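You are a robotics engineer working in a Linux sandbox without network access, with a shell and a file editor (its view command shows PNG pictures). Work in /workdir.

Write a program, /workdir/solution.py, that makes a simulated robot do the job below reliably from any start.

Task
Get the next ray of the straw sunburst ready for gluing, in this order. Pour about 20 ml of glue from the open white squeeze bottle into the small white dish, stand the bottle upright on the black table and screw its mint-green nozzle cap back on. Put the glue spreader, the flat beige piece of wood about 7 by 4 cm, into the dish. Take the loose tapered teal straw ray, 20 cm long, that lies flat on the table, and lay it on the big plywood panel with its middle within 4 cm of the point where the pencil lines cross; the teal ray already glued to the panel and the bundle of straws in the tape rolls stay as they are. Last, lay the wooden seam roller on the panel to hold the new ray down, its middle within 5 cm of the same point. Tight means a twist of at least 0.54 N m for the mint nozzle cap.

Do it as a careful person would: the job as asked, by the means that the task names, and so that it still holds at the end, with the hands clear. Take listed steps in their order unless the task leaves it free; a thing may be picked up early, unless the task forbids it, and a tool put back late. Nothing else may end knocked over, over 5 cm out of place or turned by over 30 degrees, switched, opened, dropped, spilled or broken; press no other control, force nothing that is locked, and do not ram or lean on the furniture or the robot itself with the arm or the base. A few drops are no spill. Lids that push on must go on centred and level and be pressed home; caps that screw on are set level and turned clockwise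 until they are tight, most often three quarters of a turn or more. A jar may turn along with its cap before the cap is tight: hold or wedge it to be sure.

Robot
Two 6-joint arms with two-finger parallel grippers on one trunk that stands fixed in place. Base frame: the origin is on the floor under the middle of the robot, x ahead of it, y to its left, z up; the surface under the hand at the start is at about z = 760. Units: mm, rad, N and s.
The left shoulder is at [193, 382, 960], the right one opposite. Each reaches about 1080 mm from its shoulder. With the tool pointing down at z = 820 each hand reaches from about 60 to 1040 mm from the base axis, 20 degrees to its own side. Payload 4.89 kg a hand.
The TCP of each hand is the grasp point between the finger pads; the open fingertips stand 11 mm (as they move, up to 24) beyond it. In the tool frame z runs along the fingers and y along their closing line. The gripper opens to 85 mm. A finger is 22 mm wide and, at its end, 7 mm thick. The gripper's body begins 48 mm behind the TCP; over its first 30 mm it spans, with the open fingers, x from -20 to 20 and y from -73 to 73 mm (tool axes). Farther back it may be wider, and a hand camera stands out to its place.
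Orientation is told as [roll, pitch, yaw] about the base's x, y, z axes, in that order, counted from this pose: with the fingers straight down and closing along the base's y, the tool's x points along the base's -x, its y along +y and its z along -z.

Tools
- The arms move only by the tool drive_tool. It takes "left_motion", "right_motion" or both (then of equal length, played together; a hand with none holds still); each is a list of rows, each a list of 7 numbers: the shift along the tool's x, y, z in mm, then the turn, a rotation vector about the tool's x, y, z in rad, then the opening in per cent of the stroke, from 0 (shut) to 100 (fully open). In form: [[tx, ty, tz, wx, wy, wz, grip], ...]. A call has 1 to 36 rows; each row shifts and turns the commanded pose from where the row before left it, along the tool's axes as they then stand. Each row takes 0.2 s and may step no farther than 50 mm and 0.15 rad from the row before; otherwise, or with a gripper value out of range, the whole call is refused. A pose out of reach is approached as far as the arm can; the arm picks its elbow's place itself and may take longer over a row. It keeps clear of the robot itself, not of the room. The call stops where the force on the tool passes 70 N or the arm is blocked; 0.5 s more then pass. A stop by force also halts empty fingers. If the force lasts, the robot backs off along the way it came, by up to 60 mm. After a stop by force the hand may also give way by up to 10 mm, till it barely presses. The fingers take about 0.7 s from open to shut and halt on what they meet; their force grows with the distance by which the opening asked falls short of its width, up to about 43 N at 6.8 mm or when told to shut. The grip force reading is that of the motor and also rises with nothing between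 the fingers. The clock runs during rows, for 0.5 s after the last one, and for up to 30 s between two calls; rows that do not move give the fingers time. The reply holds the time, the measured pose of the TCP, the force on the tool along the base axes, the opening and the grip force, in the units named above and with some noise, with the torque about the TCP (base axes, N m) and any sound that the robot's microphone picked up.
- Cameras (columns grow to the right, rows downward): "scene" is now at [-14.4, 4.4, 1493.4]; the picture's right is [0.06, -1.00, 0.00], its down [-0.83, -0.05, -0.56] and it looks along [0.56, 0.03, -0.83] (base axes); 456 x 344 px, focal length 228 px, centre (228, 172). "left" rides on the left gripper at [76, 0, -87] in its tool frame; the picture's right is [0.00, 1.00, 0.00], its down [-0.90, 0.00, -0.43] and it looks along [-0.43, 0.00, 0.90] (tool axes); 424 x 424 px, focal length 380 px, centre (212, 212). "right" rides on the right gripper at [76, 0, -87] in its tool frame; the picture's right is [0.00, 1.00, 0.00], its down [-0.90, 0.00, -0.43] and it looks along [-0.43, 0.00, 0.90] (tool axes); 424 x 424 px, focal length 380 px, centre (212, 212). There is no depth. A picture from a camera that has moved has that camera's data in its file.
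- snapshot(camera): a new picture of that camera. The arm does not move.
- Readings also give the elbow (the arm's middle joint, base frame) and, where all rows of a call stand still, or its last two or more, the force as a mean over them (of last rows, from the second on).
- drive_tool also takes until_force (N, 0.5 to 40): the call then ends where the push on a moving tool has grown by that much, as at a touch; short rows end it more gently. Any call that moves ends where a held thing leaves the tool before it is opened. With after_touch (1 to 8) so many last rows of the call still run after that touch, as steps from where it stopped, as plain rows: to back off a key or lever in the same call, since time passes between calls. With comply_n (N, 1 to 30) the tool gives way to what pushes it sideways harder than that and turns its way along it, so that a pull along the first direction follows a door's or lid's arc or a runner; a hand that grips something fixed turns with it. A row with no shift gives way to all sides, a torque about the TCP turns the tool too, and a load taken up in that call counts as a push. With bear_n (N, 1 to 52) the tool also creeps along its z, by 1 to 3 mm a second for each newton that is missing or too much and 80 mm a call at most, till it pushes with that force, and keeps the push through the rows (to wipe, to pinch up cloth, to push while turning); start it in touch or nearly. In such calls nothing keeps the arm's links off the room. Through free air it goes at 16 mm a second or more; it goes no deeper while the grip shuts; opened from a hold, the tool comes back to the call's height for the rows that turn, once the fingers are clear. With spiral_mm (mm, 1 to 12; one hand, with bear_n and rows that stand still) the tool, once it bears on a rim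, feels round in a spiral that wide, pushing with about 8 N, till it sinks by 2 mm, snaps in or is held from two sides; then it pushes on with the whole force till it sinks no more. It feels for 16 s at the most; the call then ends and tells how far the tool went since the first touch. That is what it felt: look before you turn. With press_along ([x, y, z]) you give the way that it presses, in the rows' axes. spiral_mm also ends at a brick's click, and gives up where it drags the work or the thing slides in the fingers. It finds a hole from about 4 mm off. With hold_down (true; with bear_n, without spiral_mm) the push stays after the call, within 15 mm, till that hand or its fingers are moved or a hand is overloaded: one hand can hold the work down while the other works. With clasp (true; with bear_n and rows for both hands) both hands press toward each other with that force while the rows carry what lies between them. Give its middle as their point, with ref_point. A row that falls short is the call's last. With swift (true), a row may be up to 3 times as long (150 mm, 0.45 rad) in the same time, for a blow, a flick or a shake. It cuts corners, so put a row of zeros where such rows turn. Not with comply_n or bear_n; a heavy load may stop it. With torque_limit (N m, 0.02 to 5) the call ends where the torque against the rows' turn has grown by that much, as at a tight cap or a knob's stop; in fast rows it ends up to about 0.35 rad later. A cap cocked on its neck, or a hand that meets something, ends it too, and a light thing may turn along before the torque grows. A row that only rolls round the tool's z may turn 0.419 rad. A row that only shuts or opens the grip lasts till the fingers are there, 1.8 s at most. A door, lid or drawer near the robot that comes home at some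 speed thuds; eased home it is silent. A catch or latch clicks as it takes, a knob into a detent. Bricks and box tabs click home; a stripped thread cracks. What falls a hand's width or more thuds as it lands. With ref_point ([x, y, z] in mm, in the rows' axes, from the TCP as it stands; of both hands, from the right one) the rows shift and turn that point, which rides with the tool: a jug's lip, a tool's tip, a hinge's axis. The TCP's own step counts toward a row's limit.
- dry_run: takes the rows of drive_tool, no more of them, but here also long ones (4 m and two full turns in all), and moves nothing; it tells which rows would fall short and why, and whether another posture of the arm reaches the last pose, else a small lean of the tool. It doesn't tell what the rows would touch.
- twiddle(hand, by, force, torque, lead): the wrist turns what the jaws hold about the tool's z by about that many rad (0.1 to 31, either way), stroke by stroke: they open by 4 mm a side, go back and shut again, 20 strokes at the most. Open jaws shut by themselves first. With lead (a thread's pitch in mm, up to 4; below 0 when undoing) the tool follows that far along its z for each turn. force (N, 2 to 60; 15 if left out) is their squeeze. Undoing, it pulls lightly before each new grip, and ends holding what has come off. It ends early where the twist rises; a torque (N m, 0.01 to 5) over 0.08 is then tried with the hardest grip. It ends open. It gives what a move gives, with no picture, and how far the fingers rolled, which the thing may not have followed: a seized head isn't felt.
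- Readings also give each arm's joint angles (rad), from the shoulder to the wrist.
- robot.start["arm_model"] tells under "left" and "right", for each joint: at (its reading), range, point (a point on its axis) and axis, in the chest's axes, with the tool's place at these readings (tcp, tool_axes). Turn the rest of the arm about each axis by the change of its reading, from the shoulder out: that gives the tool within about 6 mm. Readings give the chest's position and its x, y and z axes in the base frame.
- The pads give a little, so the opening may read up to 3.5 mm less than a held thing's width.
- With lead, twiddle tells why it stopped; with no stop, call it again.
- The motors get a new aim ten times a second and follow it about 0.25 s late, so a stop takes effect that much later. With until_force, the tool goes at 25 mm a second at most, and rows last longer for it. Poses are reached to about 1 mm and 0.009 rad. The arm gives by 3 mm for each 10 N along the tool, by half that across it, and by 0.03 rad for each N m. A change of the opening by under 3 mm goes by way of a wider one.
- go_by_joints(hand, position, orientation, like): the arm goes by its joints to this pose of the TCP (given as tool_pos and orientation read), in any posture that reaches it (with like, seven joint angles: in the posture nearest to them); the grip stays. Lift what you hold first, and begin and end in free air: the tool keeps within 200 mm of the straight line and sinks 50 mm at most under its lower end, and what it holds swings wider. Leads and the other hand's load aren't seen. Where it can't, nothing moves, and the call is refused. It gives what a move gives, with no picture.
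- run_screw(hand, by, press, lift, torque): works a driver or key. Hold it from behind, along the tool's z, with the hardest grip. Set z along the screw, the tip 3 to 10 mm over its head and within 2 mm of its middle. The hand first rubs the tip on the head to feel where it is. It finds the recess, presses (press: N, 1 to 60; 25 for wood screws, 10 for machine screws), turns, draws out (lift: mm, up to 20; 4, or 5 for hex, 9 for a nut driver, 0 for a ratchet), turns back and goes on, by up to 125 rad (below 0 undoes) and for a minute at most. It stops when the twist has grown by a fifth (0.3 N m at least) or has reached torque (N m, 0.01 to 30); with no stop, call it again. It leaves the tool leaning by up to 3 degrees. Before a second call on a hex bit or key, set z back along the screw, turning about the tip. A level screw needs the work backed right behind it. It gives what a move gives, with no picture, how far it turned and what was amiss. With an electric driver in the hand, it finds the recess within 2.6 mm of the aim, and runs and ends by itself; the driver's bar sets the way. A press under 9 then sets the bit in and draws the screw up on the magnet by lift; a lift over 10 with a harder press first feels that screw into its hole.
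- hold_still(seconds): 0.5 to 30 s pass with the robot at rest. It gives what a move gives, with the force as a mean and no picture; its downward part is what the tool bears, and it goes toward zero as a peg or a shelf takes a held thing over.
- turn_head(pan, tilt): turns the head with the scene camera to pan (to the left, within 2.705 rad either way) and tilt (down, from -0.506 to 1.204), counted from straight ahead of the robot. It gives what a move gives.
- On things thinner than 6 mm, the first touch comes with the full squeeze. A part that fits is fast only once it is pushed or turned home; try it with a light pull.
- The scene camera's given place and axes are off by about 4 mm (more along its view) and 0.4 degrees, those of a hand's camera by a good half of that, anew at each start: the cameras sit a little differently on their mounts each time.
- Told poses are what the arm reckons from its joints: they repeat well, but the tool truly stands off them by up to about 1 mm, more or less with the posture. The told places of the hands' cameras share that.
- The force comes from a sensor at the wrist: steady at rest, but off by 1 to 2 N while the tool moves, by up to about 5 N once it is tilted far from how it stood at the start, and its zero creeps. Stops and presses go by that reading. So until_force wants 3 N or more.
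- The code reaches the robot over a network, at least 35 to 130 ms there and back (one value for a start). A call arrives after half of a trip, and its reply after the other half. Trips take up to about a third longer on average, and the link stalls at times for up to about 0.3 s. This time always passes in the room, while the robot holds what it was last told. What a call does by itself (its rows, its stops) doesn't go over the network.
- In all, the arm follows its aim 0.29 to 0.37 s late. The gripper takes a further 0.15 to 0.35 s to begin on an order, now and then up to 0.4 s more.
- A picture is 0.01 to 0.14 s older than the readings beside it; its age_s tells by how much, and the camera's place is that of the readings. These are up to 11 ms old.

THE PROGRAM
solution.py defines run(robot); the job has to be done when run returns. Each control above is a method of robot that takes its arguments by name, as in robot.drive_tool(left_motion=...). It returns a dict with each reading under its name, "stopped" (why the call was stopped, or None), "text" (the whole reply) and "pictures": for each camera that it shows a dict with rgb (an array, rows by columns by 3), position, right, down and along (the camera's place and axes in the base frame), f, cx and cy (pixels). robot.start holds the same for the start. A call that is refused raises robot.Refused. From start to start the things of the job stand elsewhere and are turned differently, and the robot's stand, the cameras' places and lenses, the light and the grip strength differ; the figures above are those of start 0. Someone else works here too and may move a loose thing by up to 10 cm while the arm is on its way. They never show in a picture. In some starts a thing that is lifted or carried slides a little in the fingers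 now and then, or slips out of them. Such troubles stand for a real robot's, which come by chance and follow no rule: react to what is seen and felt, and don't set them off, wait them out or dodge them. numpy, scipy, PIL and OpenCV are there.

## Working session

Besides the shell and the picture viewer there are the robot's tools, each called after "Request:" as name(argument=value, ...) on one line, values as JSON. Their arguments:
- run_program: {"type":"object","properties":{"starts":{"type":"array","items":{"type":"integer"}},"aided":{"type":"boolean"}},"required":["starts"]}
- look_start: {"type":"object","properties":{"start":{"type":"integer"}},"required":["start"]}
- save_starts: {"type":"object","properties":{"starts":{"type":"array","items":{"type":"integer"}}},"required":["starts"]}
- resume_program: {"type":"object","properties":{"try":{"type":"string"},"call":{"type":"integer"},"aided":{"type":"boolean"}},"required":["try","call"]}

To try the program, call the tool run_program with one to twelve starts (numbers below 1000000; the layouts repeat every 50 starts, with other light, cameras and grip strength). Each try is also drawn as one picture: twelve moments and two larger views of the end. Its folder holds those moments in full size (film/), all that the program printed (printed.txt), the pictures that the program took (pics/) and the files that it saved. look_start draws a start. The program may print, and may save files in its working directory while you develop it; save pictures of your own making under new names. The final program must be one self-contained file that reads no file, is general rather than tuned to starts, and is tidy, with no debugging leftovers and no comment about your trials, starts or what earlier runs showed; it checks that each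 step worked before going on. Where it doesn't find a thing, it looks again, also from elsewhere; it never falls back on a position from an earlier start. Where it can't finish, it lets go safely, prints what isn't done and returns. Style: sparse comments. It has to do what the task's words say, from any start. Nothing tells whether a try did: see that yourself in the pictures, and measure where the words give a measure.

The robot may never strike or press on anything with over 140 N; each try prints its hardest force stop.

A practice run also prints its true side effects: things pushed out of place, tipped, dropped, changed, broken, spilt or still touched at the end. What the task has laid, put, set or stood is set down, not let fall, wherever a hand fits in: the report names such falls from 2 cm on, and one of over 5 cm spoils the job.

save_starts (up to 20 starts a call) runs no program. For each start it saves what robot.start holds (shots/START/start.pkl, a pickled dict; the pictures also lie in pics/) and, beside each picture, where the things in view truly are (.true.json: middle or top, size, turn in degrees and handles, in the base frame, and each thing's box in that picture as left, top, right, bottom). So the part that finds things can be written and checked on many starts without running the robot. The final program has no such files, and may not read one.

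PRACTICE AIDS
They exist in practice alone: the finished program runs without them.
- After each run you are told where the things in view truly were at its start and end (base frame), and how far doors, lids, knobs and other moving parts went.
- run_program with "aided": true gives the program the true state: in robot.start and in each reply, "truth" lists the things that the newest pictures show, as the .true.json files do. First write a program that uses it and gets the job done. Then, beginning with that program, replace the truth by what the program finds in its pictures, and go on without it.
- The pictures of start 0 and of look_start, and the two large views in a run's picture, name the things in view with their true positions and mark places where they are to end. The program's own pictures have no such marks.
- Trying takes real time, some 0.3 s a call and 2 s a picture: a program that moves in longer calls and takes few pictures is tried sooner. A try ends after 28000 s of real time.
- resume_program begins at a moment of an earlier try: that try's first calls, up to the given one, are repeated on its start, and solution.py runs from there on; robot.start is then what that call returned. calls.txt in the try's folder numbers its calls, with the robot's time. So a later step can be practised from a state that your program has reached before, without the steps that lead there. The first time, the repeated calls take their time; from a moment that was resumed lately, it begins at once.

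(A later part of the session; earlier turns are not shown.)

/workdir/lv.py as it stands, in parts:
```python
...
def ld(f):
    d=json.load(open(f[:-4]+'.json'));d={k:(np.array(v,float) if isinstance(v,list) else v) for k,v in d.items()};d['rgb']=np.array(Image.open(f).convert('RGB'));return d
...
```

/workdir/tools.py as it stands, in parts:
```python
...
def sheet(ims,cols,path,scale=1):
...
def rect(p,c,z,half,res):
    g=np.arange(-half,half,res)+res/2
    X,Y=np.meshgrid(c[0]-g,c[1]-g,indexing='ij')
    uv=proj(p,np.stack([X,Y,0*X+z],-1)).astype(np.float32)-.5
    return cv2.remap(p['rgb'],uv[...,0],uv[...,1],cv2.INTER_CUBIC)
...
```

View /workdir/tmp.png

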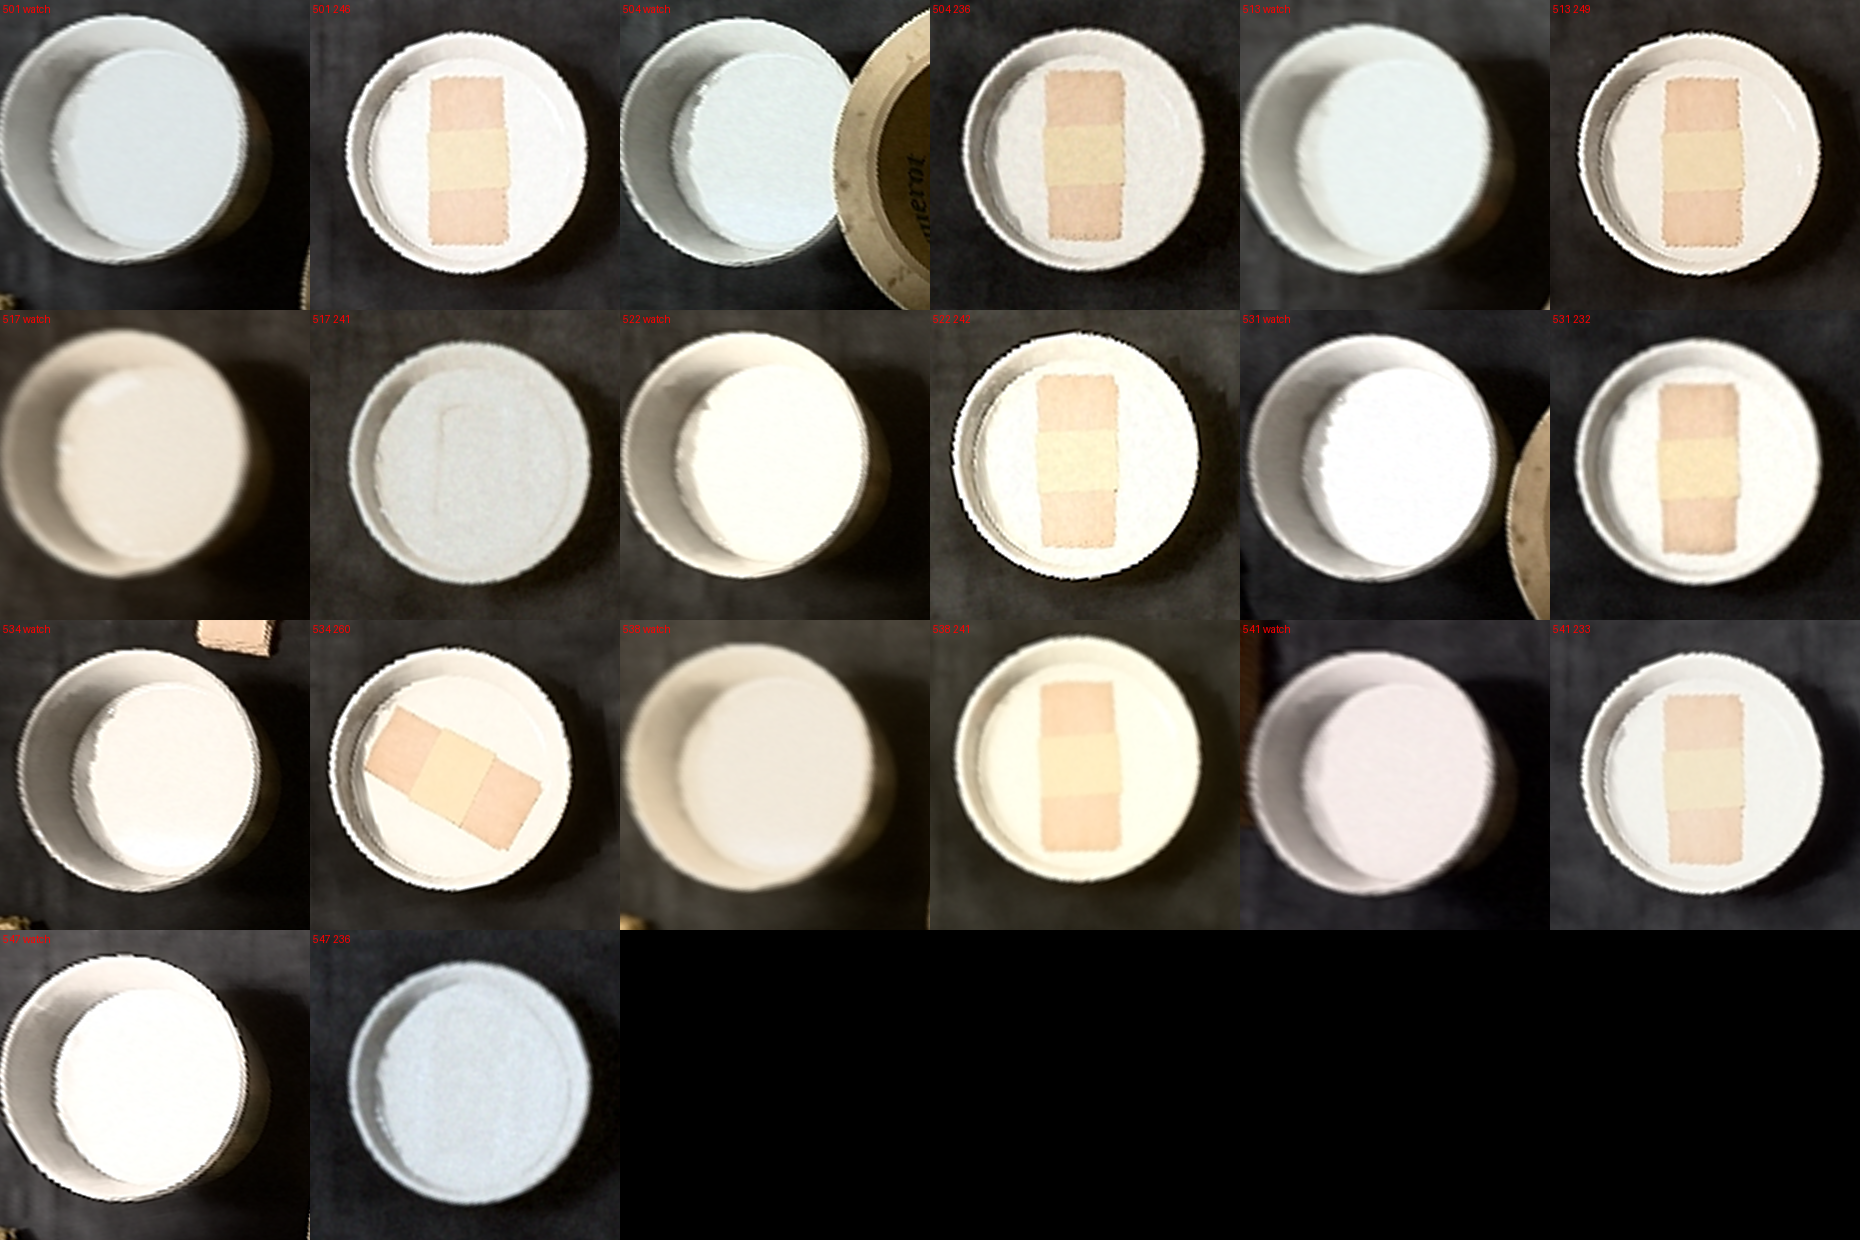

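View /workdir/tmp_end.png

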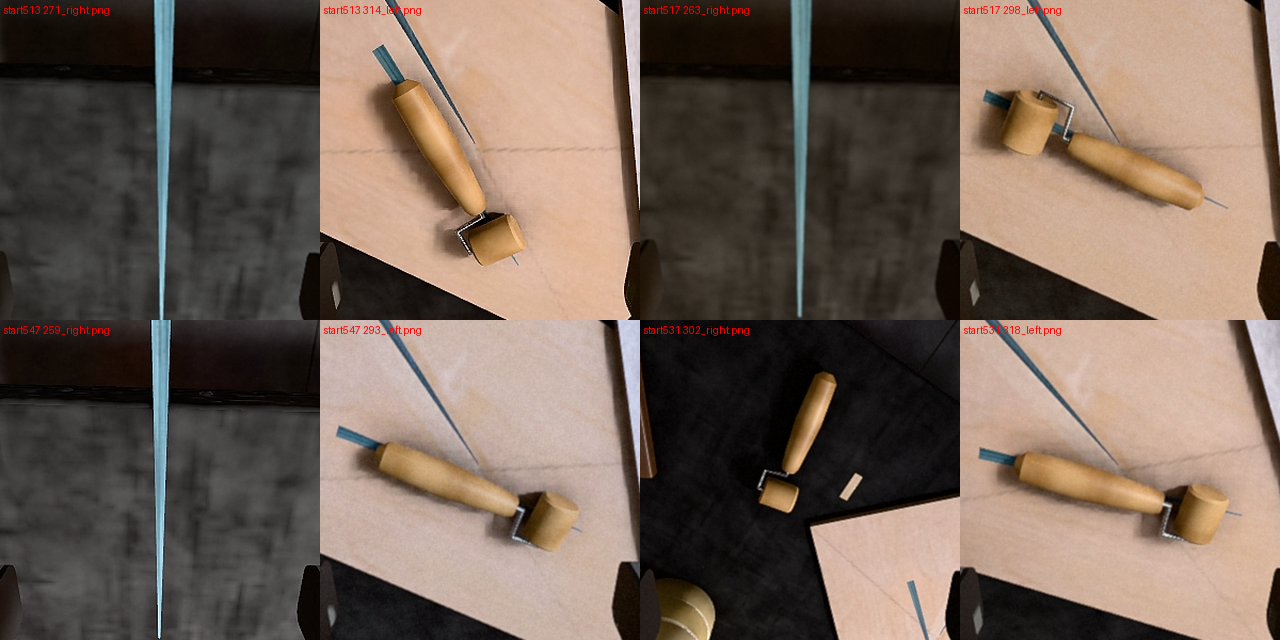

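```bash
cd /workdir; cat > dq2.py <<'E'
from lv import *
from PIL import ImageDraw
ims=[]
for s,xy,ks in ((517,(764,646),(235,241)),(547,(670,650),(230,236)),(513,(797,645),(242,248))):
    for k in ks:
        f=sorted(glob.glob(f'runs/045_start{s}/pics/*_left.png'),key=lambda f:abs(int(f.split('/')[-1][:3])-k))[0]
        d=ld(f);ims.append(d['rgb'])
    im=rect(d,np.array(xy,float),777,53,.25).astype(float);c=im[130:300,130:300]
    g=cv2.GaussianBlur(im,(0,0),3);m=np.median(c,axis=(0,1))
    ims.append(np.clip(128+(g-m)*12,0,255).astype(np.uint8))
sheet(ims,3,'tmp.png')
E
python3 dq2.py; for s in 517 547; do grep -n "" runs/045_start$s/calls.txt | sed -n '195,215p' | cut -c1-170; done
```

```text
195:195 322.1 s snapshot
196:196 327.0 s drive_tool
197:197 327.1 s snapshot
198:198 328.5 s drive_tool
199:199 331.4 s drive_tool
200:200 332.4 s drive_tool
201:201 333.7 s drive_tool
202:202 335.2 s drive_tool
203:203 340.9 s drive_tool
204:204 341.0 s snapshot
205:205 342.4 s drive_tool
206:206 343.5 s drive_tool
207:207 345.6 s drive_tool
208:208 347.2 s drive_tool
209:209 348.9 s drive_tool
210:210 349.0 s snapshot
211:211 352.0 s drive_tool
212:212 352.1 s snapshot
213:213 353.7 s drive_tool
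214:214 357.7 s drive_tool
215:215 362.2 s drive_tool
195:195 316.9 s drive_tool
196:196 317.8 s drive_tool
197:197 319.1 s drive_tool
198:198 320.6 s drive_tool
199:199 323.9 s drive_tool
200:200 323.9 s snapshot
201:201 325.5 s drive_tool
202:202 326.8 s drive_tool
203:203 328.9 s drive_tool
204:204 330.4 s drive_tool
205:205 332.1 s drive_tool
206:206 332.1 s snapshot
207:207 335.5 s drive_tool
208:208 335.5 s snapshot
209:209 337.1 s drive_tool
210:210 341.0 s drive_tool
211:211 345.5 s drive_tool
212:212 345.6 s snapshot
213:213 351.8 s drive_tool
214:214 356.9 s drive_tool
215:215 356.9 s snapshot
```

View /workdir/tmp.png

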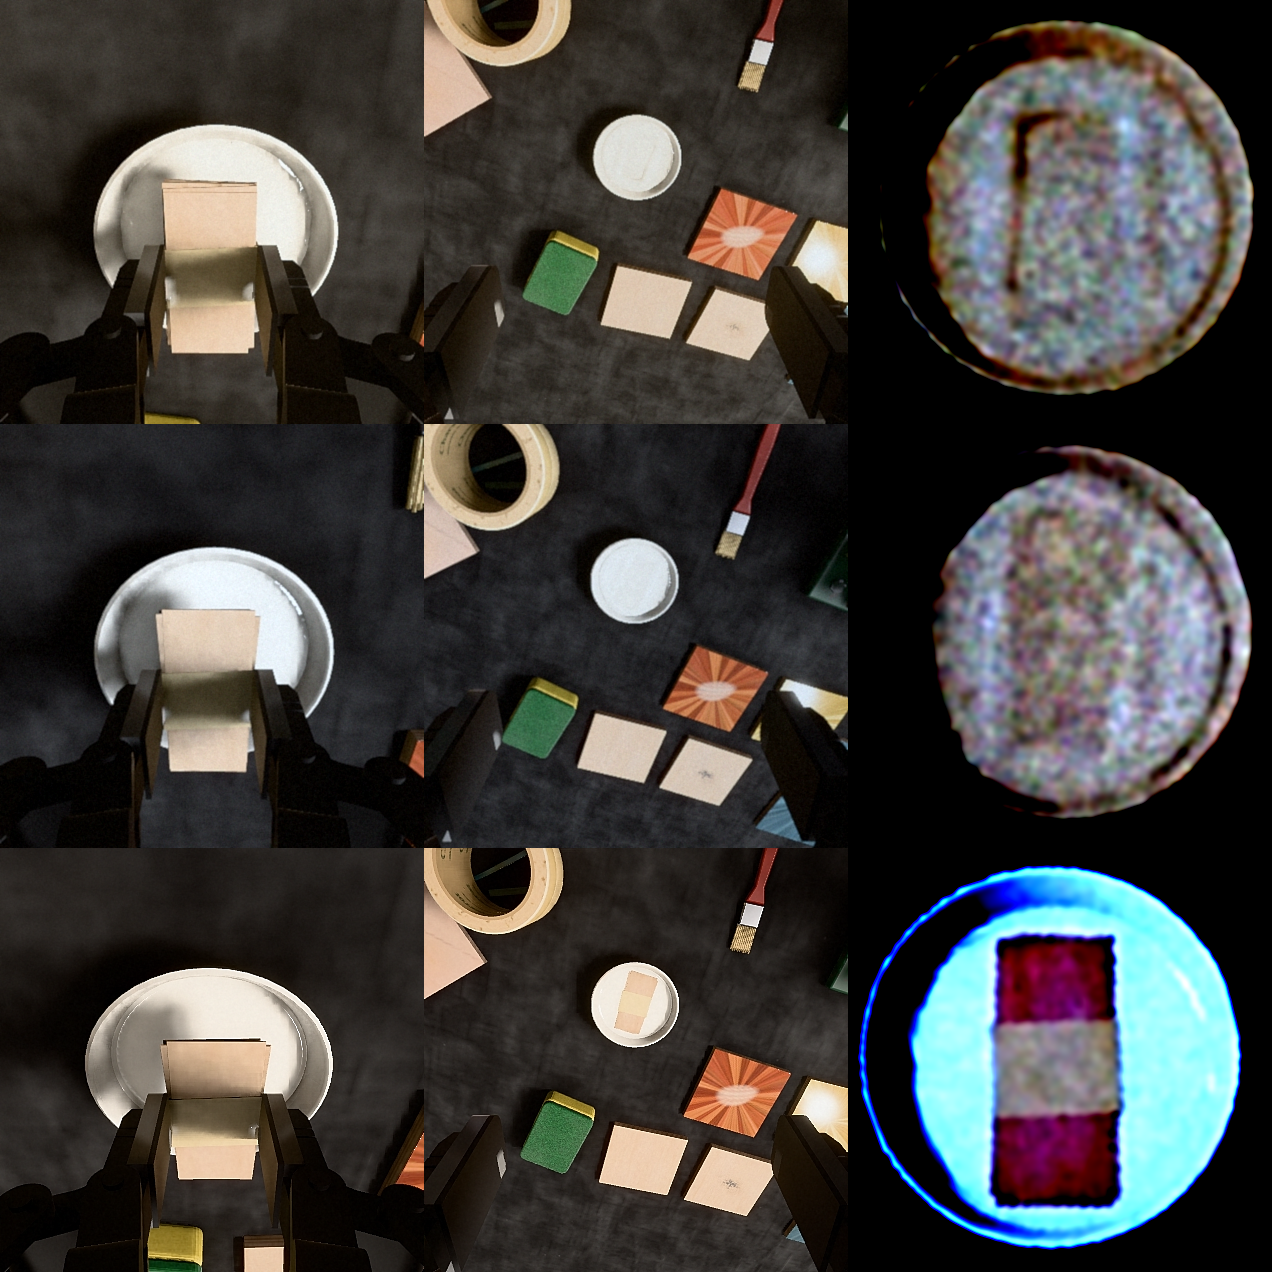

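```bash
cd /workdir; cmp solution.py runs/045_start501/solution.py && echo same
```

```text
same
```

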